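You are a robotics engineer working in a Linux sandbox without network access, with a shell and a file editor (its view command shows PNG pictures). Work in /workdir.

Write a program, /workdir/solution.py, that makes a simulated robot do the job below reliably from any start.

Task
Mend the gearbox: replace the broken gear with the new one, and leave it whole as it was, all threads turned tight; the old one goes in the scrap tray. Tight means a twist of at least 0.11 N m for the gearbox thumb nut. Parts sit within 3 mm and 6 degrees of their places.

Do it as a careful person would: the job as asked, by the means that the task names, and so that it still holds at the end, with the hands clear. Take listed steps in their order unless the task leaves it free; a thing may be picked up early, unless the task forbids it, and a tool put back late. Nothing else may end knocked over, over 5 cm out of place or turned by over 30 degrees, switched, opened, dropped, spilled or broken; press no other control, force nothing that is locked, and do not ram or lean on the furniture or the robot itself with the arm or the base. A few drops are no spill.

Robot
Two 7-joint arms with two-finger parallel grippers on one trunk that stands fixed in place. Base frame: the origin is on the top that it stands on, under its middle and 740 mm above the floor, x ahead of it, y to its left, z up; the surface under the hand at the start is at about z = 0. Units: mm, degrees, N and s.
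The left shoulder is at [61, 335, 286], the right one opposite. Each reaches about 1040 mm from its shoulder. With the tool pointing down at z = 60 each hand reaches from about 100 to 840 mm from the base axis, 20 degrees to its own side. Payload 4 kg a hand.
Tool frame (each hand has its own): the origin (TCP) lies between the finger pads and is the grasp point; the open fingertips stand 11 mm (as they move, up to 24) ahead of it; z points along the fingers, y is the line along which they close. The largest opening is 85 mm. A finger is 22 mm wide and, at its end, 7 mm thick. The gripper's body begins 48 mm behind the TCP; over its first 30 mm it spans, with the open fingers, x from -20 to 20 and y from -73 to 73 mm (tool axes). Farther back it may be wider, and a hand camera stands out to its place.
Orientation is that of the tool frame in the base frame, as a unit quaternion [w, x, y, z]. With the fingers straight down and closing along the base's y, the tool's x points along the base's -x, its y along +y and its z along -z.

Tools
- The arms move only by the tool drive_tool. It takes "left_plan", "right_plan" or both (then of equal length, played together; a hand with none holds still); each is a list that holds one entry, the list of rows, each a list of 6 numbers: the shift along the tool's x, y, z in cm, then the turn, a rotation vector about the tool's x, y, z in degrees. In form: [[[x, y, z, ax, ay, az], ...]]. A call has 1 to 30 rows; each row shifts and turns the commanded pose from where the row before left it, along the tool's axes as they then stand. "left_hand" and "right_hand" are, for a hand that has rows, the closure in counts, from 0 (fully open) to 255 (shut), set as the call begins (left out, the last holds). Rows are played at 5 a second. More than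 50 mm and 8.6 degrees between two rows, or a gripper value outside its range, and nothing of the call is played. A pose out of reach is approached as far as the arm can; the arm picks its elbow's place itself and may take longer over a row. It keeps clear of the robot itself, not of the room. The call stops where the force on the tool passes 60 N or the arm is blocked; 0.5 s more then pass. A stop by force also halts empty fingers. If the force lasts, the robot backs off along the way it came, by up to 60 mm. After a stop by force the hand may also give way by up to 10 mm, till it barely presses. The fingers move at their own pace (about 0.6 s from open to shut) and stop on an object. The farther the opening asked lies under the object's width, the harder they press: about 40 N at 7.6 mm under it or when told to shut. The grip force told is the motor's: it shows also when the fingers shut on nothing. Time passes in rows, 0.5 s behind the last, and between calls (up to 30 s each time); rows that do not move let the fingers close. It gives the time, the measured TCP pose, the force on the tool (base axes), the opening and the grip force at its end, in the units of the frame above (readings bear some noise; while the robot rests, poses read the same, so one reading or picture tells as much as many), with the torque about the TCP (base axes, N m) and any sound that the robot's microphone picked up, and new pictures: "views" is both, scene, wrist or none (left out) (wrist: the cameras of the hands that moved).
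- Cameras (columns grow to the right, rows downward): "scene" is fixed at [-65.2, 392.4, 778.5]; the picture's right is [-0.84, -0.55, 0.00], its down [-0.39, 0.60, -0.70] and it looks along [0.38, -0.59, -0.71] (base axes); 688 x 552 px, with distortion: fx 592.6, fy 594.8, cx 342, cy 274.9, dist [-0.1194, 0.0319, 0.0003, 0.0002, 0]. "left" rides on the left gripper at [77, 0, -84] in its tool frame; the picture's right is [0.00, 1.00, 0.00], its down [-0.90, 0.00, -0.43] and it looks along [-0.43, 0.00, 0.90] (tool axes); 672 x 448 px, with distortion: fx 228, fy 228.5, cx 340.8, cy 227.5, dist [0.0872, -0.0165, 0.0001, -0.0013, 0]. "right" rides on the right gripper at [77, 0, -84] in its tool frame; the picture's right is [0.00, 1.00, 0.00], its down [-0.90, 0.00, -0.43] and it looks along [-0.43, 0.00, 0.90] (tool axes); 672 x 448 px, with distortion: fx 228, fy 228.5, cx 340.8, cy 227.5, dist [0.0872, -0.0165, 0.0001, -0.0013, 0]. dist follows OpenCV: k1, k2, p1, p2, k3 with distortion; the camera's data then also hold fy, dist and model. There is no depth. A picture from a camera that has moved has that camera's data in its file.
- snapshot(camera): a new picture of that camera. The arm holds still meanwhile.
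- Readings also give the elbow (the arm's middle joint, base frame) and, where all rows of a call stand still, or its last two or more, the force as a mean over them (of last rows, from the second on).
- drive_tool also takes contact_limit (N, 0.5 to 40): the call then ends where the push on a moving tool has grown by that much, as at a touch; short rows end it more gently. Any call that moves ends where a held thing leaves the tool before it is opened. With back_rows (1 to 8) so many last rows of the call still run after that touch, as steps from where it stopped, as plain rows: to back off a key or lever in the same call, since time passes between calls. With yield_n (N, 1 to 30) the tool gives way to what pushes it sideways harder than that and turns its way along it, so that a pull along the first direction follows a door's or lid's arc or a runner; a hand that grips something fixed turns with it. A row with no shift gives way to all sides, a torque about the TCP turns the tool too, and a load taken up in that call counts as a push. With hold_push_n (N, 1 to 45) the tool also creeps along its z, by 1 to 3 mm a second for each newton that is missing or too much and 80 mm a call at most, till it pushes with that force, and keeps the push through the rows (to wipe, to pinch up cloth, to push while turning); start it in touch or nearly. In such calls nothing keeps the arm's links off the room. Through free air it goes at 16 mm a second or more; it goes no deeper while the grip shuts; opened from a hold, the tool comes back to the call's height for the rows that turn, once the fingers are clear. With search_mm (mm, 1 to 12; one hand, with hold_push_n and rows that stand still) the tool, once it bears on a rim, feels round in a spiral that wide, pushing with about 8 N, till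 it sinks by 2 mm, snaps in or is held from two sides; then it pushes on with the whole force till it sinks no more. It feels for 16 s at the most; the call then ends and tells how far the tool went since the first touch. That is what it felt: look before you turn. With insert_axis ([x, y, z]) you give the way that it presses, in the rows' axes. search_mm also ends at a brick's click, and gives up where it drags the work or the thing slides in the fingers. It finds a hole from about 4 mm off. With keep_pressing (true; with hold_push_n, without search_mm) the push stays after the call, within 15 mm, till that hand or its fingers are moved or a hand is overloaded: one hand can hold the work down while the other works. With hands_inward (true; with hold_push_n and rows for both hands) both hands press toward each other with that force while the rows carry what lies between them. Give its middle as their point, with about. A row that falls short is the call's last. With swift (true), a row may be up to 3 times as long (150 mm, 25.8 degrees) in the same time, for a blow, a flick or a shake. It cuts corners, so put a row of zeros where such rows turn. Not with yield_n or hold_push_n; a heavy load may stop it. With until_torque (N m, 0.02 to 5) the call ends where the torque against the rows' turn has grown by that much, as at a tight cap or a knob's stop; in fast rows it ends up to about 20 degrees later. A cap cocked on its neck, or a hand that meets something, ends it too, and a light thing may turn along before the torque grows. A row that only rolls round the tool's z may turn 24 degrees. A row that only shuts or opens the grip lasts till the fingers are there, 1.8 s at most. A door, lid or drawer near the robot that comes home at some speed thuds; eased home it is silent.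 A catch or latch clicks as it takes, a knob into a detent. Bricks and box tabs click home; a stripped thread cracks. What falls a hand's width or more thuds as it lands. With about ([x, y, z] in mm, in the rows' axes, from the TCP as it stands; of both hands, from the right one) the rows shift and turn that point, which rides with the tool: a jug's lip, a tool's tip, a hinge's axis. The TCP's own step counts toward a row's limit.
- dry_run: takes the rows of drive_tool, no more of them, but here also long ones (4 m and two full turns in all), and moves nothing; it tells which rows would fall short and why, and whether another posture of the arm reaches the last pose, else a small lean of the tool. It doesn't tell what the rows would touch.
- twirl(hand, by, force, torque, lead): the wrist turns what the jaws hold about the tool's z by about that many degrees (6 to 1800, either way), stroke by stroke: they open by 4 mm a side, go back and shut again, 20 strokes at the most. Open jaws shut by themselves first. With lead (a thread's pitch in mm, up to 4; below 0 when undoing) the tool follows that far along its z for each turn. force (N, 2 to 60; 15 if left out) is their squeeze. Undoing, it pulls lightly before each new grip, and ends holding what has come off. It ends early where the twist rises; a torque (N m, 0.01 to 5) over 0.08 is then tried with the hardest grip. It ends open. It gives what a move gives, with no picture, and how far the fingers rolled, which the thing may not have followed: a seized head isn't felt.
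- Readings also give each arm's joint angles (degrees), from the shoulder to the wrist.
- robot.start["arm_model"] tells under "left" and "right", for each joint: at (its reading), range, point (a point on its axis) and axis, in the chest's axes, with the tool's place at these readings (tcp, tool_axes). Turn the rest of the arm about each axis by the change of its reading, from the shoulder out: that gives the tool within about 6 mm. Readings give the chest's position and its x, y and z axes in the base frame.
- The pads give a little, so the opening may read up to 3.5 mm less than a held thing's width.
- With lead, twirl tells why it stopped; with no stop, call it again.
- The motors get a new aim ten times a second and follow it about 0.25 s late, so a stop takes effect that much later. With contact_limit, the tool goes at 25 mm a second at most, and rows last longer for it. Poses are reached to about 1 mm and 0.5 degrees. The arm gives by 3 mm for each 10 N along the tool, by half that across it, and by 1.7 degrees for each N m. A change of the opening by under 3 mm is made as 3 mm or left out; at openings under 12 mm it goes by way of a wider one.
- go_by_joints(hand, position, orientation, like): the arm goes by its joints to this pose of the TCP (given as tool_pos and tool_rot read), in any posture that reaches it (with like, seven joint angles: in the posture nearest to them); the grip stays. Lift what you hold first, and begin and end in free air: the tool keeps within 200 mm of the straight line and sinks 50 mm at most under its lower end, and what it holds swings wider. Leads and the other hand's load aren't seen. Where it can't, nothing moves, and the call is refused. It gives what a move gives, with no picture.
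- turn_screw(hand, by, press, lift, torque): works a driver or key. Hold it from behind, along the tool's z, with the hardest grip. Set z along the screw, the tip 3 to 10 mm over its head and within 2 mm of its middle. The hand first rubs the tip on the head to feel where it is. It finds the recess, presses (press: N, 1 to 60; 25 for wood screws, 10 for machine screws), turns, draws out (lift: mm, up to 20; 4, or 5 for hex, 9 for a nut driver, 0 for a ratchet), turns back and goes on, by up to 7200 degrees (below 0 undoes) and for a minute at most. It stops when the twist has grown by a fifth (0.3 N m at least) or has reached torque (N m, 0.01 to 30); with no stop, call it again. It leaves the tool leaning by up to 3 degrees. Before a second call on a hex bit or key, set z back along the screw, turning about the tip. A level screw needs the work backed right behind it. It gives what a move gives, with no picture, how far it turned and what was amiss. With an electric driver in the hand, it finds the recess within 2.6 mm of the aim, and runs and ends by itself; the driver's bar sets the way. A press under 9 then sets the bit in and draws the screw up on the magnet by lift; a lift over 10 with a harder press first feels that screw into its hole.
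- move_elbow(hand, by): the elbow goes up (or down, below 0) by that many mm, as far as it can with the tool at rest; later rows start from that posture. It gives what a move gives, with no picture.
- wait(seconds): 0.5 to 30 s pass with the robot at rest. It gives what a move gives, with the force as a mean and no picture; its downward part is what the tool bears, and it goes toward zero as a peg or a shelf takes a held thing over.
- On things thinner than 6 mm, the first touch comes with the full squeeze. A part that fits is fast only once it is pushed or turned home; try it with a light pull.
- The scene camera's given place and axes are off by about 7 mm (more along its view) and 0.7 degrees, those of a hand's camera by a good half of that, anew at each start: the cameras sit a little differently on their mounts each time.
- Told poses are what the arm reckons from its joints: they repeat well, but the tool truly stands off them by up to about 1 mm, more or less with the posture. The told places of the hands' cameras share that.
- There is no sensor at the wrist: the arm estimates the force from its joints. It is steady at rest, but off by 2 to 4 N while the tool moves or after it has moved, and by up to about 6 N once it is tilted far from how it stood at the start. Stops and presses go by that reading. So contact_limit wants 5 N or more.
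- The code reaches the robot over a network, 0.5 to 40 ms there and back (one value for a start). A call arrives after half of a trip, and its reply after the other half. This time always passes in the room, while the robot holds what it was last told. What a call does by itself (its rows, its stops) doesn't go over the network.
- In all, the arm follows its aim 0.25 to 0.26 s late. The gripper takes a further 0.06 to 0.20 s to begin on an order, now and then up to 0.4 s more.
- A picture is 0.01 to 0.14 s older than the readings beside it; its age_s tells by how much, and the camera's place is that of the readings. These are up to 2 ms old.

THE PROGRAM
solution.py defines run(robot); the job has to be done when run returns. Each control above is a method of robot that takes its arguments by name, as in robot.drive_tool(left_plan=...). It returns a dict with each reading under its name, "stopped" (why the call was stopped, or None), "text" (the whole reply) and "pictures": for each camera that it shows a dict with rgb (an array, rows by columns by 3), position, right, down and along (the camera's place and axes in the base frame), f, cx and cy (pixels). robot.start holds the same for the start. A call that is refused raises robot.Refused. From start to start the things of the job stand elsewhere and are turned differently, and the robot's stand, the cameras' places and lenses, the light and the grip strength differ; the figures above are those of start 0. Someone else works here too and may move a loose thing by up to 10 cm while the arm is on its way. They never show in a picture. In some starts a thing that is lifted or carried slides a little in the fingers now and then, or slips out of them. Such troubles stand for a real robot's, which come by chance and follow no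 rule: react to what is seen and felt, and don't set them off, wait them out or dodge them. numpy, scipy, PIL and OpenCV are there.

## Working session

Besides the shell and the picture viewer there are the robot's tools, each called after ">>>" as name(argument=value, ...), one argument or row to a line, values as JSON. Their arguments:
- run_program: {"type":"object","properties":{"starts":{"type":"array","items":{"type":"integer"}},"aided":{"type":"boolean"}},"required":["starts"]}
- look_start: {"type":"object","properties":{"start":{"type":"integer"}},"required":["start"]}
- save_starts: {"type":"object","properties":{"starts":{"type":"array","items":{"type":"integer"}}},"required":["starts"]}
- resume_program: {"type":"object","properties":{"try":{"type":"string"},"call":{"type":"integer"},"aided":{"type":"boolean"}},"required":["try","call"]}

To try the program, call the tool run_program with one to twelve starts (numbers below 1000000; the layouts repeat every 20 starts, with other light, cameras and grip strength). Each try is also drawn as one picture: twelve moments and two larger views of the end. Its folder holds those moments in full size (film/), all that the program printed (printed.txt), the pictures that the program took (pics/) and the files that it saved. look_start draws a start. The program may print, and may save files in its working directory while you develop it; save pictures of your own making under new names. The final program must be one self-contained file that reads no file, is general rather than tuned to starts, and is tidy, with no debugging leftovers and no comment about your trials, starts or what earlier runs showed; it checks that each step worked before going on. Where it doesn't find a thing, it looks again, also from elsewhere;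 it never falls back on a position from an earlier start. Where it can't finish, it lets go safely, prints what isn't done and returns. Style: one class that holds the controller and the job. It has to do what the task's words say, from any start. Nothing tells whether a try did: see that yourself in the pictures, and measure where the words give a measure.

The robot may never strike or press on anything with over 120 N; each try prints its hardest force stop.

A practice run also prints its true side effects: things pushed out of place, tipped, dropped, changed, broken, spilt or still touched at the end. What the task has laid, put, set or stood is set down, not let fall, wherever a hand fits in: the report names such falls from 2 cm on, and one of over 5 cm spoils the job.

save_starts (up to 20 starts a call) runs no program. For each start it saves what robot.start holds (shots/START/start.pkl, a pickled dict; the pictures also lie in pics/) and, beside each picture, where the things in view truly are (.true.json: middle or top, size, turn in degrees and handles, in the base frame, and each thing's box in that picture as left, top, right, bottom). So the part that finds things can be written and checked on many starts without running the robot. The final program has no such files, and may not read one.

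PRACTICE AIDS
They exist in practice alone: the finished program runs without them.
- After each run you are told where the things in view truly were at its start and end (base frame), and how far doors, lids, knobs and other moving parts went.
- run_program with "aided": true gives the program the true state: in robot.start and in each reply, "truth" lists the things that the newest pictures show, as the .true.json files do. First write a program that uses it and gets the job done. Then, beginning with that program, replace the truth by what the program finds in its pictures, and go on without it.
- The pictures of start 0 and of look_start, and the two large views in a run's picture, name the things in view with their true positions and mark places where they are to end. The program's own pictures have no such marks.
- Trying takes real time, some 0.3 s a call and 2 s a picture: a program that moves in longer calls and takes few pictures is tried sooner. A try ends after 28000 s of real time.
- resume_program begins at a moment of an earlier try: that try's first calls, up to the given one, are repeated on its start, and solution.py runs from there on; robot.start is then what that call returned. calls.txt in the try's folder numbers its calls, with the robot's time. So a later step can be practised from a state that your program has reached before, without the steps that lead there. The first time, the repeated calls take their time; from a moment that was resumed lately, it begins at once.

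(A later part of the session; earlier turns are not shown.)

View /workdir/dev/a.png

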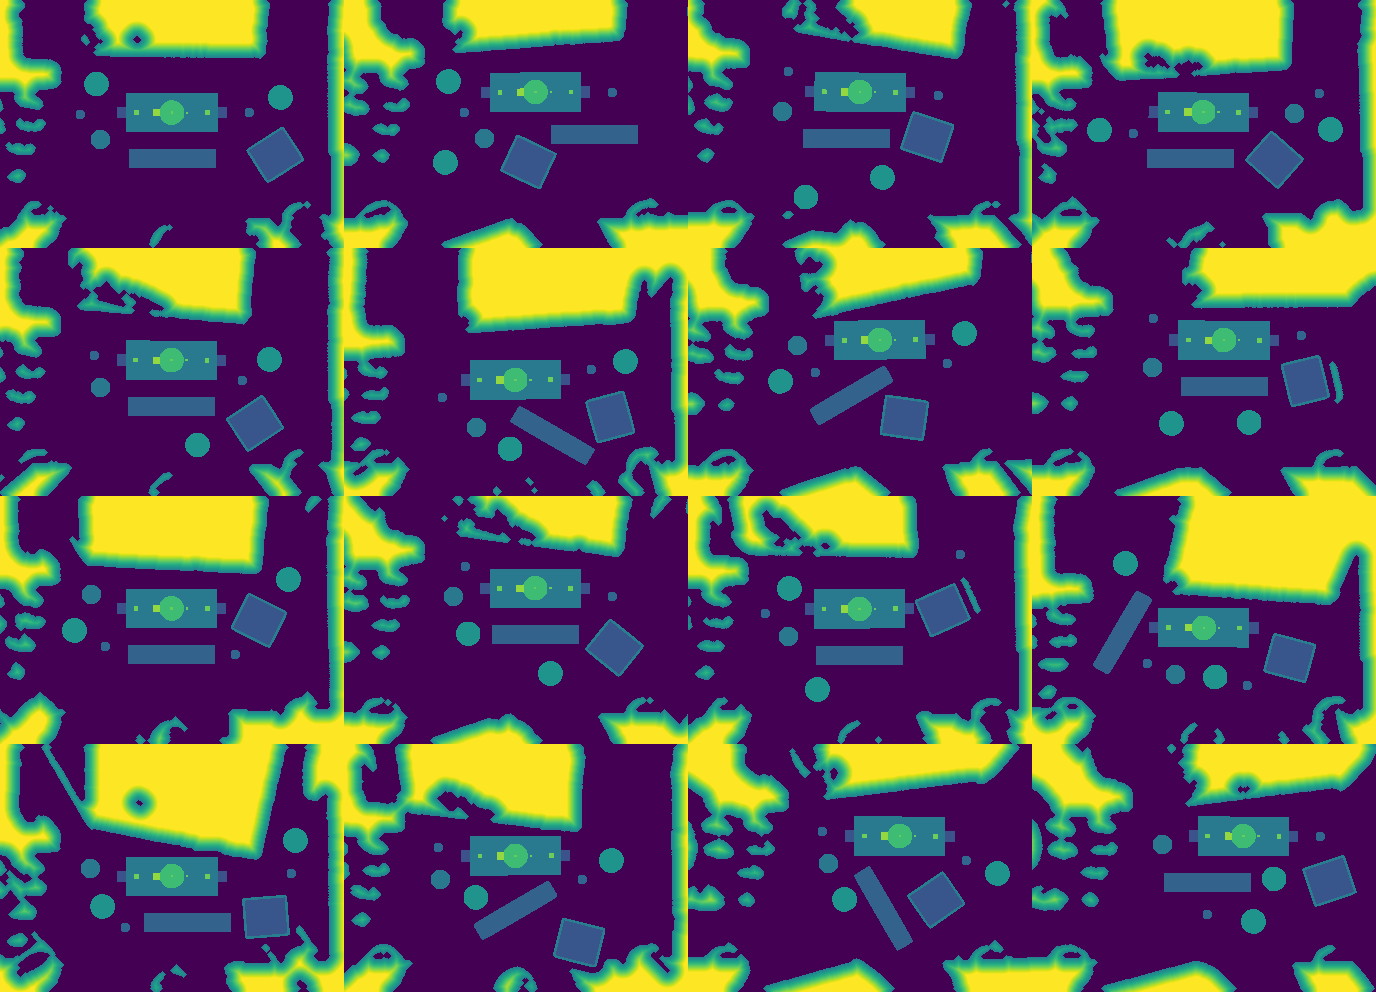

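```bash
cd /workdir; ls; cat dev/mk.sh; wc -l dev/part_*.py; cat dev/part_vision.py
```

```text
dev
pics
runs
shots
solution.py
start0
#!/bin/bash
# mk.sh [extra]: development build;  mk.sh final: the program alone
cd /workdir/dev
if [ "$1" = final ]; then cat part_vision.py part_job.py > ../solution.py
else cat part_vision.py part_job.py part_dev.py $1 > ../solution.py; fi
cat part_vision.py part_job.py > full.py
python3 -c "import full"
    65 dev/part_dev.py
   813 dev/part_job.py
   787 dev/part_job_v1.py
   463 dev/part_vision.py
   403 dev/part_vision_old.py
  2531 total
"""Mend the gearbox: strip it, scrap the broken gear, fit the new one and build it up again.

Everything is found with the hand cameras, by fitting the edges of simple part models to the
pictures. A pose is a pair (position, rotation matrix); a part's origin is its middle.
Units: mm, degrees, N and N m.
"""
from contextlib import suppress
from itertools import chain
from types import SimpleNamespace

import cv2
import numpy as np
from scipy import ndimage
from scipy.spatial.transform import Rotation

UP = np.array([0.0, 0.0, 1.0])
LEVEL = np.eye(3)
STILL = [0.0] * 6
SIDE = {"left": 1, "right": -1}
REACH = (235, 715)  # of a hand that points down, from its arm's foot
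CAMERA = np.array([77.0, 0.0, -84.0])
LEAN = (-33, 55)  # how far the tool can lean, camera down and camera up, close to the table
LEANING_REACH = 550  # where the arm can lean it that far
SHUT, OPEN = 0, 85
TIGHT = 0.14  # the 0.11 N m asked for, plus what the torque reading may be off
HOLE_PITCH = 12.7
CELL = 2.5
TABLE = np.stack(np.meshgrid(np.arange(0, 620, CELL), np.arange(-480, 480, CELL), [0.0],
                             indexing="ij"), -1)[:, :, 0]

# A colour is a stretch of (log red/green, log green/blue), relative to the table, with a tolerance.
BEIGE = ((0.0, -0.01), (0.01, 0.03), 0.045)
GREY = ((-0.06, -0.10), (-0.08, -0.14), 0.05)
GREEN = ((-0.30, 0.12), (-0.55, 0.28), 0.14)
RED = ((0.45, -0.08), (1.2, -0.26), 0.2)
BRASS = ((0.14, 0.48), (0.32, 0.9), 0.085)
YELLOW = ((0.10, 0.68), (0.12, 1.3), 0.06)
BROWN = ((0.11, 0.10), (0.15, 0.18), 0.06)


# ---------------------------------------------------------------- geometry

def unit(v):
    return v / np.maximum(np.linalg.norm(v, axis=-1, keepdims=True), 1e-9)


def turn(vector):
    return Rotation.from_rotvec(vector, degrees=True).as_matrix()


def turn_of(rot):
    return Rotation.from_matrix(rot).as_rotvec(degrees=True)


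def heading(v):
    return np.degrees(np.arctan2(v[1], v[0]))


def tilt_of(rot):
    return np.degrees(np.arccos(np.clip(rot[2, 2], -1, 1)))


def apart(a, b):
    """Distance seen from above."""
    return np.linalg.norm((np.asarray(a)[..., :2] - np.asarray(b)[..., :2]), axis=-1)


def placed(pose, points):
    return points @ pose[1].T + pose[0]


def compose(pose, inner):
    return placed(pose, inner[0]), pose[1] @ inner[1]


def relative(pose, other):
    return (other[0] - pose[0]) @ pose[1], pose[1].T @ other[1]


def at_height(pose, z):
    return np.r_[pose[0][:2], z], pose[1]


def pointing(yaw, lean=0.0):
    """A tool rotation with the fingers down. At yaw 0 the camera is on the robot's side of them;
    lean raises the camera."""
    return turn(UP * yaw) @ np.diag([-1.0, 1.0, -1.0]) @ turn([0, lean, 0])


def yaw_of(rot):
    return heading(rot[:, 1]) - 90


def after_row(pose, row):
    return compose(pose, (10 * np.array(row[:3]), turn(row[3:])))


def square(reach, step, axes=LEVEL[:2]):
    """Shifts on a square grid that is spanned by two axes."""
    n = int(np.ceil(reach / step))
    return np.mgrid[-n:n + 1, -n:n + 1].reshape(2, -1).T * step @ axes


# ---------------------------------------------------------------- part models

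def circle(radius, z, x=0.0, y=0.0):
    """Edge points, each with a short tangent."""
    a = np.linspace(0, 2 * np.pi, max(8, int(2.5 * radius)), endpoint=False)
    c, s, span = np.cos(a), np.sin(a), min(1.1, radius / 5)
    return np.c_[x + radius * c, y + radius * s, z + 0 * a, -s * span, c * span, 0 * a]


def line(a, b, gap=3.0):
    n = max(1, int(np.linalg.norm(b - a) / gap))
    return np.c_[a + (np.arange(n)[:, None] + 0.5) / n * (b - a), np.tile(unit(b - a), (n, 1))]


def outline(radius, z, stretch):
    if not stretch:
        return circle(radius, z)
    signs = np.array([[1, 1, 1], [-1, 1, 1], [-1, -1, 1], [1, -1, 1]])
    corners = signs * [radius + stretch, radius, z]
    return np.vstack([line(corners[i - 1], corners[i]) for i in range(4)])


def radial(part, points):
    """Distance from a part's axis; its contours are circles, or rectangles for a long part."""
    x, y = points[..., 0], points[..., 1]
    return np.maximum(abs(x) - part.stretch, abs(y)) if part.stretch else np.hypot(x, y)


def inside(part, points, skin=0.3):
    r, z = radial(part, points), points[..., 2]
    return np.any([(r > inner + skin if inner else True) & (r < outer - skin) & (z > low + skin)
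                   & (z < high - skin) for inner, outer, low, high in part.rings], axis=0)


def model(colour, rings, holes=(), stretch=0.0, spins=(0,), **handling):
    """A part as a stack of rings (inner radius, outer radius, from, to) with holes
    (radius, z, x, y). spins are the turns about its axis that are worth trying."""
    rings = np.array(rings, float)
    half = rings[:, 3].max() / 2
    rings[:, 2:] -= half
    edges = [outline(r, z, stretch) for ring in rings for r in ring[:2] if r for z in ring[2:]]
    edges += [circle(r, z - half, *at) for r, z, *at in holes]
    part = SimpleNamespace(colour=colour, rings=rings, stretch=stretch, half=half, spins=spins,
                           radius=rings[:, 1].max(), edges=np.vstack(edges), **handling)
    box = [part.radius + stretch, part.radius, half]
    cloud = np.random.default_rng(0).uniform(-1, 1, (2000, 3)) * box
    part.body = cloud[inside(part, cloud, 1.0)][:50]
    return part


def bolt_circle(count, spread, radius, faces):
    angles = np.linspace(0, 2 * np.pi, count, endpoint=False)
    return [(radius, z, spread * np.cos(a), spread * np.sin(a)) for a in angles for z in faces]


def gear(colour, rings, width, along):
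    holes = [(2.3, 0), (2.3, 36)] + bolt_circle(8, 18, 3, rings[1][2:])
    return model(colour, rings, holes, spins=range(0, 45, 5), sure=0.2, width=width, opening=34,
                 hold=33, seat=(along, 0, 40))


def thumb_nut(along):
    return model(BRASS, [(0, 6.5, 0, 3), (0, 11.1, 3, 12)], [(2, 0), (2, 12)], sure=0.27,
                 width=22.3, opening=40, hold=20, seat=(along, 0, 66))


# sure: the score from which a part counts as seen; width: between the pads; opening: to come down
# around it; hold: TCP above its middle; seat: its middle in the gearbox, whose x axis points to
# the handwheel's end.
STEP_GEAR = [(0, 7, 0, 5), (0, 29.2, 5, 10), (0, 10.2, 10, 26), (0, 6.8, 26, 36)]
PINION_HOLE = (5.2, 10, 3 * HOLE_PITCH, 0)  # counted several times: it alone tells the ends apart
PLATE_HOLES = 4 * [PINION_HOLE] + [(1.8, 10, i * HOLE_PITCH, j * HOLE_PITCH) for i in range(-8, 9)
                                   for j in (-1, 0, 1) if (i, j) != (3, 0)]
PARTS = {
    "handwheel": model(RED, [(0, 8.7, 0, 13.5), (19.2, 22.9, 11.7, 21), (0, 20, 13.5, 16.5)],
                       bolt_circle(6, 13, 2.9, (13.5, 16.5)), spins=range(0, 60, 6),
                       sure=0.3, width=47.9, opening=64, hold=19.5, seat=(3 * HOLE_PITCH, 0, 73.5)),
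    "near nut": thumb_nut(7 * HOLE_PITCH),
    "far nut": thumb_nut(-7 * HOLE_PITCH),
    "top plate": model(GREEN, [(0, 22, 0, 10)], PLATE_HOLES, stretch=86,
                       spins=(-2, 0, 2, 178, 180, 182), sure=0.25, width=44, opening=60, hold=19,
                       seat=(0, 0, 55)),
    "yellow gear": gear(YELLOW, [(0, 6.7, 0, 18), (0, 29.2, 18, 22.5), (0, 7.8, 22.5, 36)], 15.8,
                        -3 * HOLE_PITCH),
    "broken gear": gear(BROWN, STEP_GEAR, 14, 0),
    "new gear": gear(BRASS, STEP_GEAR, 14, 0),
    "scrap tray": model(GREY, [(0, 48, 0, 3.5), (47, 49, 0, 24)], stretch=5,
                        spins=range(0, 180, 6), sure=0.4, seat=None),
}
NUTS = ("near nut", "far nut")
# What never comes off the gearbox: middle along it, half length, half width and top.
GEARBOX = [(0, 137, 14, 2), (0, 114, 49, 22), (-3 * HOLE_PITCH, 3, 3, 68), (0, 3, 3, 68),
           (3 * HOLE_PITCH, 9, 9, 77), (-7 * HOLE_PITCH, 6, 6, 69), (7 * HOLE_PITCH, 6, 6, 69)]


def resting(part, rot):
    """Height of a part's middle above what it lies on."""
    return -(part.edges[:, :3] @ rot[2]).min()


def visible_edges(part, pose, eye):
    """Points and tangents (base frame) of the edges that a part shows to an eye."""
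    place, rot = pose
    eye = (eye - place) @ rot
    edges = [part.edges]
    if not part.stretch:
        side = unit(np.cross(UP, eye))
        edges += [line(side * r + UP * low, side * r + UP * high)
                  for _, outer, low, high in part.rings for r in (outer, -outer)]
    edges = np.vstack(edges)
    points = edges[:, None, :3]
    rays = points + unit(eye - points) * np.geomspace(0.8, 60, 22)[:, None]
    edges = edges[~inside(part, rays).any(1)]
    return edges[:, :3] @ rot.T + place, edges[:, 3:] @ rot.T


# ---------------------------------------------------------------- pictures

def make_view(picture, tool, opening, error):
    """An undistorted picture with its edge maps. error is the camera's mounting error
    (shift and turn in its own axes), shared by all views of that camera."""
    lens = np.array([[picture["f"], 0, picture["cx"]],
                     [0, picture.get("fy", picture["f"]), picture["cy"]], [0, 0, 1]])
    rows, columns = picture["rgb"].shape[:2]
    u, v = cv2.initUndistortRectifyMap(lens, np.array(picture.get("dist", [0.0] * 5), float), None,
                                       lens, (columns, rows), cv2.CV_32FC1)
    rgb = cv2.remap(picture["rgb"], u, v, cv2.INTER_CUBIC, borderMode=cv2.BORDER_REPLICATE)
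    rgb = cv2.GaussianBlur(rgb.astype(np.float32), (0, 0), 0.7)
    view = SimpleNamespace(
        lens=lens, error=error, tool=tool, opening=opening, tints={},
        place=np.array(picture["position"], float),
        axes=np.array([picture["right"], picture["down"], picture["along"]], float).T)
    clear = ((u > 2) & (u < columns - 3) & (v > 2) & (v < rows - 3)).astype(np.float32)
    stages = []
    for corners in hand_blocks(opening):
        hull = cv2.convexHull(project(view, placed(tool, corners)).astype(np.int32))
        stages.append(cv2.fillConvexPoly(clear, hull, 0).copy())
    view.clear = np.dstack([stages[0], stages[-1]])
    log = np.log(rgb + 12)
    view.tone = 2 * log - log.mean(2, keepdims=True)
    view.chroma = -np.diff(np.log(rgb + 4), axis=2)
    du, dv = (cv2.Sobel(view.tone, -1, *order, scale=1 / 8) for order in ((1, 0), (0, 1)))
    uu, vv, uv = (cv2.GaussianBlur(m.sum(2), (0, 0), 0.5) for m in (du * du, dv * dv, du * dv))
    view.busy = cv2.GaussianBlur(uu + vv, (0, 0), 2.5)
    scale = 1.3 / (uu + vv + view.busy / 2 + 0.04 ** 2)
    view.edges = cv2.GaussianBlur(np.dstack([(vv - uu) * scale, -2 * uv * scale]), (0, 0), 0.8)
    return view


def fingertip(opening):
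    """How far the fingertips stand ahead of the TCP."""
    return 24.3 - 13.3 * (max(opening - 10, 0) / 75) ** 2.7


def hand_blocks(opening):
    """Corners (tool frame) of convex blocks that cover the gripper: its body, then the fingers."""
    def slab(x, y, z):
        return [(i, j, z) for i in (-x, x) for j in y]

    inner, tip = opening / 2, fingertip(opening)
    blocks = [slab(21, (-45, 45), -52) + slab(35, (-45, 45), -80)]
    for side in (-1, 1):
        knuckle = side * np.array([inner, inner + 26])
        blocks.append(slab(11.5, side * np.array([inner, inner + 8]), tip + 0.5)
                      + slab(11.5, knuckle, tip - 35))
        blocks.append(slab(16, knuckle, tip - 36) + slab(19, side * np.array([12, 72]), -68))
    return [np.array(block) for block in blocks]


def camera(view):
    return view.place + view.axes @ view.error[:3], view.axes @ turn(view.error[3:])


def project(view, points):
    eye, axes = camera(view)
    q = (points - eye) @ (axes @ view.lens.T)
    return np.where(q[..., 2:] > 1, q[..., :2] / np.maximum(q[..., 2:], 1), -9.0)


def sample(image, pixels):
    flat = pixels.reshape(-1, 2).astype(np.float32)
    padded = np.pad(flat, ((0, -len(flat) % 512 or 512), (0, 0))).reshape(-1, 512, 2)
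    values = cv2.remap(image, padded, None, cv2.INTER_LINEAR).reshape(-1, *image.shape[2:])
    return values[:len(flat)].reshape(*pixels.shape[:-1], *image.shape[2:])


def in_sight(view, points, pixels):
    """1 where points are in the picture and clear of the gripper; fingers hide nothing between them."""
    clear = sample(view.clear, pixels)
    between = abs((points - view.tool[0]) @ view.tool[1][:, 1]) < view.opening / 2 + 1
    return np.where(between, clear[..., 0], clear[..., 1])


def likeness(chroma, colour):
    a, b = np.array(colour[0]), np.array(colour[1])
    t = np.clip((chroma - a) @ (b - a) / ((b - a) @ (b - a)), 0, 1)
    miss = np.linalg.norm(chroma - a - t[..., None] * (b - a), axis=-1)
    return (1 / (1 + (miss / colour[2]) ** 4)).astype(np.float32)


def tinted(view, colour):
    """How much each pixel of a view looks like a colour."""
    if colour not in view.tints:
        view.tints[colour] = cv2.dilate(likeness(view.chroma, colour), np.ones((3, 3)))
    return view.tints[colour]


def scores(views, part, pose, shifts):
    """How well edges and colour bear out a part at a pose, for each of some shifts of it."""
    total, weight = 0.0, 0.0
    body = placed(pose, part.body)
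    for view in views:
        points, tangents = visible_edges(part, pose, camera(view)[0])
        t = unit(project(view, points + tangents) - project(view, points))
        direction = np.c_[t[:, 0] ** 2 - t[:, 1] ** 2, 2 * t[:, 0] * t[:, 1]]
        pixels = project(view, points + shifts[:, None])
        clear = in_sight(view, points + shifts[:, None], pixels)
        tint = tinted(view, part.colour)
        edge = (sample(view.edges, pixels) * direction).sum(2) * (0.3 + 0.7 * sample(tint, pixels))
        edge = (edge * clear).mean(1)
        pixels = project(view, body + shifts[:, None])
        shown = in_sight(view, body + shifts[:, None], pixels)
        colour = (sample(tint, pixels) * shown).sum(1) / (shown.sum(1) + 1)
        total = total + edge * np.minimum(1, 0.25 + 1.25 * colour)
        weight = weight + clear.mean(1)
    return total / np.maximum(weight, 0.6)


def slide(views, part, pose, reach, axes=LEVEL[:2]):
    """The best-scoring shift of a pose within a square: (score, pose)."""
    step = 1.5 * min(np.linalg.norm(v.place - pose[0]) / v.lens[0, 0] for v in views)
    shifts = square(reach, max(step, reach / 12), axes)
    found = scores(views, part, pose, shifts)
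    return found.max(), (pose[0] + shifts[found.argmax()], pose[1])


def best(results):
    return max(results, key=lambda result: result[0])


def spin(views, part, pose, reach):
    """Like slide, but the part may also be turned about its own axis."""
    return best(slide(views, part, (pose[0], pose[1] @ turn(UP * a)), reach) for a in part.spins)


def edge_offsets(view, part, pose, reach):
    """For each model edge point: the point, how its pixel moves across the edge per mm,
    how many pixels off the nearest picture edge lies, and a weight."""
    eye, axes = camera(view)
    points, tangents = visible_edges(part, pose, eye)
    pixels = project(view, points)
    t = project(view, points + tangents) - pixels
    normal = unit(t)[:, ::-1] * [1, -1]
    steps = np.arange(-reach - 1, reach + 1.1, 0.5)
    across = pixels[:, None] + steps[:, None] * normal[:, None]
    profile = sum(sample(view.tone, across + k * t[:, None]) for k in (-1, 0, 1)) / 3
    slope = np.linalg.norm(profile[:, 2:] - profile[:, :-2], axis=2)
    a, b, c, steps = slope[:, :-2], slope[:, 1:-1], slope[:, 2:], steps[2:-2]
    merit = ((b >= a) & (b > c)) * np.sqrt(b) * np.exp(-(steps / reach) ** 2)
    peak = np.arange(len(points)), merit.argmax(1)
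    a, b, c = a[peak], b[peak], c[peak]
    found = (merit[peak] > 0) & (in_sight(view, points, pixels) > 0.99)
    offset = steps[peak[1]] + 0.25 * (a - c) / np.minimum(a - 2 * b + c, -1e-6)
    q = (points - eye) @ axes
    m = normal * np.diag(view.lens)[:2] / q[:, 2:]
    gain = np.c_[m, -(m * q[:, :2]).sum(1) / q[:, 2]] @ axes.T
    return points, gain, offset * found, found * b * b / (b * b + 0.12 ** 2)


def fit(views, part, pose, freedom, frame=LEVEL, mount=None):
    """Refine a pose on the picture edges: (score, pose). freedom says how far it may be off in
    shift and turn along the axes of frame. With mount, the camera's mounting error is fitted too."""
    place, rot = pose
    spread = np.r_[freedom, mount or []]
    moved = np.r_[np.zeros(6), views[0].error if mount else []]
    for reach in (3.5, 3, 2.5, 2, 1.5, 1.5):
        table = []
        for view in views:
            points, gain, offset, weight = edge_offsets(view, part, (place, rot), reach)
            columns = [gain @ frame, np.radians(np.cross(points - place, gain)) @ frame]
            if mount:
                eye, axes = camera(view)
                columns += [-gain @ axes, -np.radians(np.cross(points - eye, gain)) @ axes]
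            table.append(np.column_stack([*columns, offset, weight]))
        table = np.vstack(table)
        gain, offset, weight = table[:, :-2], table[:, -2], table[:, -1]
        step = np.zeros(len(spread))
        for _ in range(5):
            trust = weight / (1 + ((offset - gain @ step) / (0.6 * reach)) ** 2) ** 2
            step = np.linalg.solve(gain.T * trust @ gain + np.diag(spread ** -2.0),
                                   gain.T * trust @ offset - moved / spread ** 2)
        moved = moved + step
        place, rot = place + frame @ step[:3], turn(frame @ step[3:6]) @ rot
        if mount:
            views[0].error[:] = moved[6:]
    return scores(views, part, (place, rot), np.zeros((1, 3)))[0], (place, rot)


def colour_spots(views, part, floor, allowed):
    """Poses on the table grid where a patch of the part's size and colour lies, best first."""
    points = TABLE + UP * (floor + part.half)[..., None]
    seen = sum(sample(v.clear[..., 1], project(v, points)) for v in views)
    tint = sum(sample(tinted(v, part.colour) * v.clear[..., 1], project(v, points)) for v in views)
    tint = (tint + 0.003) / (seen + 0.01)
    n = int((1.5 * part.radius + part.stretch + 10) / CELL)
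    patch = np.dstack([*np.mgrid[-n:n + 1, -n:n + 1] * CELL, np.zeros((2 * n + 1,) * 2)])
    yaws = np.arange(0, 180, 4) if part.stretch else [0]
    response = []
    for yaw in yaws:
        r = radial(part, patch @ turn(UP * yaw))
        core, ring = r < part.radius, (r > part.radius + 4) & (r < part.radius + 12)
        response.append(cv2.filter2D(tint, -1, core / core.sum() - 0.6 * ring / ring.sum()))
    top = np.max(response, 0) * allowed
    peaks = np.argwhere((top == ndimage.maximum_filter(top, 11)) & (top > 0.2))
    peaks = sorted(map(tuple, peaks), key=lambda cell: -top[cell])
    return [(points[cell], turn(UP * yaws[np.argmax([r[cell] for r in response])])) for cell in peaks]


def tumbles():
    """Rotations that point a part's axis every way."""
    for tilt in np.linspace(0, 180, 15):
        for bearing in np.linspace(0, 360, int(26 * np.sin(np.radians(tilt))) + 1, endpoint=False):
            yield turn(UP * bearing) @ turn([0, tilt, 0])


def tips():
    """Rotations of a long part that rests on something with one end or one side."""
    return [turn([side, end, 0]) for side in (-30, -15, 0, 15, 30) for end in range(-24, 25, 6)]


def locate(views, part, floor, allowed, tumbled=False):
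    """The best (score, pose) of a loose part on the table grid's allowed cells. floor holds the
    height of what it would lie on; only a tumbled part is tried in other ways than upright."""
    found = [(0.0, None)]
    for place, rot in colour_spots(views, part, floor, allowed)[:4]:
        ground = place[2] - part.half
        guesses = [((place, rot), 0.1)]
        if tumbled:
            ways = [rot @ r for r in tips()] if part.stretch else tumbles()
            lying = [(np.r_[place[:2], ground + resting(part, r)], r) for r in ways]
            ranked = sorted((slide(views[:1], part, pose, 4 + part.radius / 3) for pose in lying),
                            key=lambda result: -result[0])
            guesses += [(pose, 6) for _, pose in ranked[:6]]
            if not part.stretch:
                guesses.append(((place, turn([0, 180, 0])), 0.1))
        for pose, lean in guesses:
            if not part.stretch:
                pose = slide(views, part, pose, 10)[1]
            pose = spin(views, part, pose, 12 if part.stretch else 4)[1]
            score, pose = fit(views, part, pose, [4, 4, 8 if ground else 0.2 + lean / 4, lean, lean, 4])
            found.append((score * (1 - lean / 60), pose))
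    return best(found)


def shows_collar(view, place):
    """Whether a nut that lies flat is upside down: its collar draws an arc on a smooth face."""
    a = np.radians(heading(camera(view)[0] - place) + np.linspace(-60, 60, 15))
    arcs = np.linspace(4.5, 8.5, 9)[:, None, None] * np.c_[np.cos(a), np.sin(a), 0 * a]
    profile = sample(view.tone, project(view, place + UP * 6 + arcs)).mean((1, 2))
    return abs(profile - np.linspace(profile[0], profile[-1], 9)).max() > 0.045
```

```bash
cd /workdir; sed -n 1,420p dev/part_job.py
```

```text
def locate_gearbox(views):
    """The gearbox's pose, judged by its top plate and what sits on that; None if it isn't seen."""
    found = [(0.15, None)]
    for place, rot in colour_spots(views, PARTS["top plate"], np.full(TABLE.shape[:2], 50.0), True)[:6]:
        for way in (0, 180):
            box = at_height((place, rot @ turn(UP * way)), 0)
            parts = [PARTS[name] for name in ("top plate", "handwheel", *NUTS)]
            found.append((np.mean([max(slide([view], part, seat_in(box, part), 12)[0] for view in views)
                                   for part in parts]), box))
    return best(found)[1]


def seat_in(box, part):
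    return placed(box, np.array(part.seat)), box[1]


def calibrate(views, box):
    """Fit one camera's mounting error and the gearbox's pose to views from all round the gearbox."""
    wheel, plate = PARTS["handwheel"], PARTS["top plate"]
    place, rot = seat_in(box, wheel)
    seen = []
    for view in views:
        guess = best(slide([view], wheel, (place + UP * z, rot), 16) for z in range(-10, 11, 5))[1]
        seen.append(fit([view], wheel, guess, [5, 5, 5, 0.3, 0.3, 0.1])[1][0] - UP * place[2])
    mixing = np.vstack([np.c_[LEVEL[:, :2], -view.axes] for view in views])
    solved = np.linalg.lstsq(mixing, np.concatenate(seen), rcond=None)[0]
    views[0].error[:3] += solved[2:]
    hub = np.r_[solved[:2], plate.seat[2]]
    guess = best(slide(views, plate, (hub - r[:, 0] * wheel.seat[0], r), 3)
                 for r in (turn(UP * a) @ rot for a in range(-5, 6)))[1]
    score, pose = fit(views, plate, guess, [9, 9, 0.01, 0.01, 0.01, 9], mount=[4, 4, 6, 0.5, 0.5, 0.5])
    return score, at_height(pose, 0)


# ---------------------------------------------------------------- room on the table

def cells(points):
    index = np.round((points[:, :2] - TABLE[0, 0, :2]) / CELL).astype(int)
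    return tuple(np.clip(index, 0, np.array(TABLE.shape[:2]) - 1).T)


def footprint(points):
    hull = cv2.convexHull(np.column_stack(cells(points)[::-1]).astype(np.int32))
    return cv2.fillConvexPoly(np.zeros(TABLE.shape[:2]), hull, 1)


def widened(heights, margin):
    size = 2 * round(margin / CELL) + 1
    return cv2.dilate(heights, cv2.getStructuringElement(cv2.MORPH_ELLIPSE, (size, size)))


def headroom(heights, points):
    return (points[:, 2] - heights[cells(points)]).min()


def hand_points(opening):
    """Points all over the gripper, its camera and the wrist (tool frame)."""
    housing = CAMERA + [(x, y, z) for x in (-22, 22) for y in (-45, 45) for z in (-14, 14)]
    wrist = np.array([(x, y, z) for x in (-45, 45) for y in (-45, 45) for z in (-120, -260)])
    share = np.linspace(0, 0.5, 4)[:, None, None, None]
    return np.vstack([(share * block[:, None] + (1 - share) * block).reshape(-1, 3)
                      for block in [*hand_blocks(opening), housing, wrist]])


def clutter_heights(views, known):
    """Guessed heights of what is neither bare table nor known: the wider a thing, the taller."""
    bare = np.max([sample(likeness(cv2.GaussianBlur(view.chroma, (0, 0), 1.5), BEIGE)
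                          * view.clear[..., 1] * (view.busy < 0.05 ** 2), project(view, TABLE))
                   for view in views], 0) > 0.5
    taken = ~ndimage.binary_opening(bare, iterations=2) & (widened(known, 15) == 0)
    depth = ndimage.distance_transform_edt(ndimage.binary_opening(taken, iterations=3)) * CELL
    return np.minimum(20 * (depth > 0) + 2 * depth, 270)


# ---------------------------------------------------------------- the robot and the job

class GearboxMender:
    """Works with one hand at a time. A step that goes wrong raises RuntimeError and is tried
    again; a thing that is nowhere to be seen raises LookupError and ends the job."""

    def __init__(self, robot):
        self.robot = robot
        self.reply = robot.start
        self.troubles = (RuntimeError, robot.Refused)
        self.heard = ""
        self.aims = {}  # commanded pose of each hand
        for self.hand in SIDE:
            self.aim = self.measured()
        self.hands = ["right", "left"]  # in order of preference
        self.mount_errors = {hand: np.zeros(6) for hand in SIDE}
        self.whites = {}
        self.boxes = {}  # the gearbox's pose, as each hand sees it
        self.clutter = np.zeros(TABLE.shape[:2])
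        self.places = {}  # where each thing that isn't held was last
        self.doubtful = set()  # things that may lie in any way
        self.held, self.hold = None, None  # the part in the hand and its pose in the tool frame

    # ------------------------------------------------------------ moving

    @property
    def aim(self):
        return self.aims[self.hand]

    @aim.setter
    def aim(self, pose):
        self.aims[self.hand] = pose

    def read(self, name):
        return self.reply[f"{self.hand}_{name}"]

    def measured(self):
        rot = Rotation.from_quat(np.roll(self.read("tool_rot"), -1)).as_matrix()
        return np.array(self.read("tool_pos"), float), rot

    def foot(self, hand):
        return np.array([60.0, 330.0 * SIDE[hand], 0.0])

    def reaches(self, hand, place):
        distance = apart(place, self.foot(hand))
        return (distance > REACH[0]) & (distance < REACH[1])

    def bearing(self, place):
        return heading(place - self.foot(self.hand))

    def roll(self, tool):
        """The wrist's turn at a pose; it can't pass through 0."""
        return (yaw_of(tool[1]) - self.bearing(tool[0])) % 360

    def possible(self, tool):
        """Whether a pose suits the wrist and keeps the camera off the trunk. A tool that leans far
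        has to point away from its arm, or the elbow comes down."""
        fingers = turn(-UP * self.bearing(tool[0])) @ tool[1][:, 2]
        return (18 < self.roll(tool) < 342 and apart(placed(tool, CAMERA), [0, 0]) > 125
                and (fingers[2] < -0.7 or fingers[0] > 0.55))

    def yaws(self, place):
        """The yaws that the tool can have at a place, the easiest first."""
        yaws = SIDE[self.hand] * 90 + np.array(sorted(range(-180, 180, 15), key=abs))
        return [yaw for yaw in yaws if self.possible((place, pointing(yaw)))] or [yaws[0]]

    def drive(self, rows, opening=None, **options):
        """Play rows, keeping track of the commanded pose. Tells whether they ran to their end."""
        if opening is not None:
            options[f"{self.hand}_hand"] = round(255 * (1 - opening / OPEN))
        for first in range(0, len(rows), 30):
            batch, start = rows[first:first + 30], self.aim[0]
            self.reply = self.robot.drive_tool(**{f"{self.hand}_plan": [batch]}, **options)
            self.heard += "".join(self.reply["text"].split("heard:")[1:])
            for row in batch:
                self.aim = after_row(self.aim, row)
            stopped = self.reply["stopped"]
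            if stopped and "row's line" in stopped:
                way = unit(self.aim[0] - start)
                self.aim = start + way * ((self.measured()[0] - start) @ way), self.aim[1]
            elif stopped or "search_mm" in options:
                self.aim = self.measured()
            if self.held and self.read("grip_width") < 8:
                self.doubtful.add(self.held)
                self.mark_released()
                raise RuntimeError("it slipped out of the fingers")
            if stopped:
                return False
        return True

    def rows(self, poses, step, swing=8):
        """Rows from the commanded pose through other poses, rounded as the robot rounds them."""
        rows, now = [], self.aim
        for pose in poses:
            shift, rot = relative(now, pose)
            count = int(max(np.linalg.norm(shift) / step, np.linalg.norm(turn_of(rot)) / swing)) + 1
            for left in range(count, 0, -1):
                shift, rot = relative(now, pose)
                rows.append([*np.round(shift / 10 / left, 2).tolist(),
                             *np.round(turn_of(rot) / left, 1).tolist()])
                now = after_row(now, rows[-1])
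        return rows

    def move(self, *poses, step=40, opening=None):
        """Go through poses in free air and make sure that the hand has arrived."""
        for _ in range(3):
            if not self.drive(self.rows(poses, step), opening):
                break
            shift, rot = relative(poses[-1], self.measured())
            if abs(shift).max() < 2.5 and abs(turn_of(rot)).max() < 1.5:
                return
            self.aim, poses = self.measured(), poses[-1:]
        raise RuntimeError("the hand did not get where it should")

    def touch(self, pose, step=3, force=7):
        """Go straight to a pose, unless something is felt. Tells how far the hand is from it then."""
        self.drive(self.rows([pose], step), contact_limit=force)
        return np.linalg.norm(self.aim[0] - pose[0])

    def settle(self):
        """Shake the joints' friction out with a fading wiggle, then take up what error is left."""
        goal = self.aim
        swings = [np.array([0.03] * 3 + [0.1] * 3) * n * (-1) ** n for n in (0, 5, 4, 3, 2, 1, 0)]
        self.drive(np.diff(swings, axis=0).round(2).tolist())
        error = self.measured()[0] - goal[0]
        if abs(error).max() > 1:
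            self.aim = goal[0] + error * (abs(error) > 0.7), goal[1]
            self.move(goal)

    def course(self, goal):
        """Poses that lead to a goal, or to just above it, as low as is safe and with the tool
        upright on the way. They keep clear of the loose things wherever those may have been put."""
        ends, way = (self.aim, goal), goal[0] - self.aim[0]
        yaws = [self.roll(end) + self.bearing(end[0]) for end in ends]
        first, last = (turn_of(pointing(yaw).T @ end[1]) for yaw, end in zip(yaws, ends))
        legs = 0.01 + np.array([np.linalg.norm(first) / 7.5,
                                max(np.linalg.norm(way) / 20, abs(yaws[1] - yaws[0]) / 7.5),
                                np.linalg.norm(last) / 7.5])
        heights = np.maximum(widened(self.heights(), 10), 2 * PARTS["new gear"].half)
        points = np.vstack([hand_points(OPEN), hand_points(SHUT), self.load()])
        poses, needs = [], []
        for along in np.linspace(0, legs.sum(), int(legs.sum()) + 2):
            righted, share, leant = np.clip((along - legs.cumsum()) / legs + 1, 0, 1).round(6)
            place = self.aim[0] + share * way
            out = (place - self.foot(self.hand)) * [1, 1, 0]
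            place = place + unit(out) * max(0, REACH[0] - np.linalg.norm(out)) * (0 < share < 1)
            lean = turn((1 - righted) * first + leant * last)
            poses.append((place, pointing(np.interp(share, [0, 1], yaws)) @ lean))
            needs.append(place[2] + max(0, 12 - headroom(heights, placed(poses[-1], points))))
        return [at_height(pose, np.max(needs - 17 * abs(np.arange(len(needs)) - i)))
                for i, pose in enumerate(poses)]

    def in_reach(self, poses):
        rows = self.rows(poses, 400, 90)
        return len(rows) <= 30 and f"{self.hand} hand would fall short" not in self.robot.dry_run(
            **{f"{self.hand}_plan": [rows]})

    def travel(self, goal, opening=None):
        """Rise clear of everything and go to a goal, or to just above it."""
        poses = self.course(goal)
        if not self.in_reach(poses[:-1:len(poses) // 12 + 1] + poses[-1:]):
            raise RuntimeError("the place is out of reach")
        if poses[0][0][2] > self.aim[0][2] + 1:
            self.move(poses[0], step=8 if self.held else 20)
        self.move(*poses[1:], step=28, opening=opening)

    def roomiest(self, tools, opening, without=None):
        """Of some tool poses, the first that leaves the most room round the hand and is in reach."""
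        maps = [widened(self.heights(without), margin) for margin in (0, 3, 8, 15)]
        points = np.vstack([hand_points(opening), self.load()])

        def crowding(tool):
            return [round(max(0, -headroom(heights, placed(tool, points))) / 3) for heights in maps]

        for tool in sorted(filter(self.possible, tools), key=crowding):
            poses = self.course(tool)
            if self.in_reach(poses[:-1:len(poses) // 12 + 1] + [poses[-1], tool]):
                return tool
        self.hands.reverse()
        raise RuntimeError("this hand cannot get at it")

    def stand_ready(self):
        side = SIDE[self.hand]
        self.travel((np.array([330, 170 * side, 330]), pointing(90 * side)))

    def retire(self):
        self.stand_ready()
        self.travel((np.array([450, 440 * SIDE[self.hand], 380]), self.aim[1]), OPEN)

    def use(self, hand):
        if hand != self.hand:
            self.retire()
            self.hand = hand
            self.stand_ready()

    # ------------------------------------------------------------ looking

    def look(self):
        picture = self.robot.snapshot(camera=self.hand)["pictures"][self.hand]
        view = make_view(picture, self.measured(), self.read("grip_width"),
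                         self.mount_errors[self.hand])
        if self.hand not in self.whites:
            table = sample(view.chroma, project(view, TABLE[40:120, 110:270]))
            self.whites[self.hand] = np.median(table, axis=(0, 1))
        view.chroma -= self.whites[self.hand]
        return view

    def look_at(self, place, z, aside=0):
        """A view with the open hand over a place, turned aside from its easiest yaw."""
        out = (place - self.foot(self.hand)) * [1, 1, 0]
        place = self.foot(self.hand) + unit(out) * np.clip(np.linalg.norm(out), *REACH) + UP * z
        yaws = self.yaws(place)
        yaws = sorted(yaws, key=lambda yaw: abs(yaw - yaws[0] - aside))[:5]
        self.travel(self.roomiest([(place, pointing(yaw)) for yaw in yaws], OPEN), OPEN)
        return self.look()

    def views_from(self, stations):
        """A view from each (place, z, aside) that the hand can get to."""
        for station in stations:
            with suppress(RuntimeError):
                yield self.look_at(*station)

    def overviews(self):
        """Views that between them show all of the table."""
        for hand in sorted(SIDE, key=lambda hand: hand != self.hand):
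            self.use(hand)
            yield from self.views_from(
                (np.array([x, y * SIDE[hand], 0]), 300, aside * SIDE[hand])
                for x, y, aside in ((280, 150, 0), (300, 260, -90), (380, 40, 90), (250, 0, 0)))

    def heights(self, without=None, clutter=True):
        """The height of what stands on each cell of the table."""
        heights = self.clutter * clutter
        if self.boxes:
            x, y, _ = np.moveaxis(relative(self.boxes[self.hand], (TABLE, LEVEL))[0], -1, 0)
            for middle, length, width, top in GEARBOX:
                heights = np.maximum(heights, top * ((abs(x - middle) < length) & (abs(y) < width)))
        for name, pose in self.places.items():
            if name != without:
                points = placed(pose, PARTS[name].edges[:, :3])
                tops = footprint(points) * points[:, 2].max()
                if name == "scrap tray":
                    tops[radial(PARTS[name], relative(pose, (TABLE, LEVEL))[0]) < 45] = 4
                heights = np.maximum(heights, tops)
        return heights

    def seat(self, name):
        return seat_in(self.boxes[self.hand], PARTS[name])

    def seated(self, name, slack):
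        """Whether a part was last seen on its shaft or stud, within slack of the bottom."""
        place, seat = self.places[name][0], self.seat(name)[0]
        return apart(place, seat) < 3 and abs(place[2] - seat[2]) < slack

    def spot(self, views, name, allowed):
        """The best (score, pose) of a loose thing that isn't one of its look-alikes."""
        part, floor = PARTS[name], self.heights(name, clutter=False) * (name != "scrap tray")
        for other, (place, _) in self.places.items():
            twin = PARTS[other]
            if other != name and twin.colour == part.colour:
                allowed = allowed & ((apart(TABLE, place) > twin.radius + 8)
                                     | (floor > place[2] + twin.half + 3))
        tumbled = name in self.doubtful and part.seat is not None
        score, pose = locate(views, part, floor, allowed, tumbled)
        if score and tumbled and name in NUTS and abs(pose[1][2, 2]) > 0.9:
            collar_up = np.mean([shows_collar(view, pose[0]) for view in views]) > 0.5
            pose = pose[0], pose[1] @ turn([0, 180 * (collar_up == (pose[1][2, 2] > 0)), 0])
        return score, pose

    def inspect(self, name, place):
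        """The pose of a thing as seen from close above a place; None if it isn't near there."""
        part, doubtful = PARTS[name], name in self.doubtful
        z = max(80 if doubtful else 125, place[2] + 50) + 0.7 * part.stretch
        views = [self.look_at(place, z, aside) for aside in ((110, -110, 0) if doubtful else (0,))]
        found = [(part.sure, None)]
        if part.seat and apart(place, self.seat(name)[0]) < 40:
            seat = self.seat(name)
            guess = best(spin(views, part, at_height(seat, seat[0][2] + z), 0) for z in (0, 2, 4, 6))[1]
            score, pose = fit(views, part, guess, [0.3, 0.3, 3, 0.1, 0.1, 1])
            if score > part.sure and pose[1][:, 0] @ seat[1][:, 0] > -0.9:
                lift = pose[0][2] - seat[0][2]
                found.append((1.15 * score, at_height(seat, seat[0][2] + lift * (lift > 3.5))))
        if doubtful or len(found) == 1:
            found.append(self.spot(views, name, apart(TABLE, place) < 140))
        return best(found)[1]

    def sightings(self, name):
        """Places where a thing may be, seen from higher up: round where it was, then anywhere."""
        last = [self.places[name][0]] if name in self.places else []
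        views = self.views_from((place, 220, aside) for place in last for aside in (0, 110, -110))
        allowed = np.ones(TABLE.shape[:2], bool)
        for view in chain(views, self.overviews()):
            score, pose = self.spot([view], name, allowed)
            if score > 0.4 * PARTS[name].sure:
                yield pose[0]
                allowed &= apart(TABLE, pose[0]) > 15

    def find(self, name, *next_places):
        """Note where a thing is. It is looked at by a hand that reaches it, and next_places too."""
        last = [self.places[name][0]] * 2 if name in self.places else []
        for place in chain(last, self.sightings(name)):
            for _ in range(3):
                self.use(min(self.hands, key=lambda hand: [not self.reaches(hand, p)
                                                           for p in (place, *next_places)]))
                pose = self.inspect(name, place)
                if pose is None:
                    break
                if apart(pose[0], place) < 25:
                    self.places[name] = pose
                    if tilt_of(pose[1]) < 5:
                        self.doubtful.discard(name)
                    return pose
                place = pose[0]
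            self.doubtful.add(name)
        raise LookupError(f"the {name} is nowhere to be seen")

    def survey(self):
        """Find the gearbox and what lies round it, and calibrate both cameras on the gearbox."""
        views = []
        for self.hand, side in SIDE.items():
            self.move(at_height(self.aim, max(320, self.aim[0][2])), opening=OPEN)
            self.aim = np.array([280.0, 170 * side, 320]), pointing(0)
            posture = [-side * self.bearing(self.aim[0]), 20, 0, 95, 0, 65,
                       -side * (self.roll(self.aim) - 180)]
            self.reply = self.robot.go_by_joints(
                hand=self.hand, position=self.aim[0].tolist(), like=[float(a) for a in posture],
                orientation=np.roll(Rotation.from_matrix(self.aim[1]).as_quat(), 1).tolist())
            views.append(self.look())
        self.use("left")
        box, more = locate_gearbox(views), self.overviews()
        while box is None:
            views.append(next(more, None))
            if views[-1] is None:
                raise LookupError("the gearbox is nowhere to be seen")
            box = locate_gearbox(views[-1:])
        self.boxes = dict.fromkeys(SIDE, box)
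        fitted = [name for name in PARTS if name not in ("new gear", "scrap tray")]
        self.places = {name: self.seat(name) for name in fitted}
        for name in ("new gear", "scrap tray"):
            score, pose = self.spot(views, name, self.heights() == 0)
            if score > PARTS[name].sure:
                self.places[name] = pose
        self.clutter = clutter_heights(views, self.heights())
        for hand in SIDE:
```

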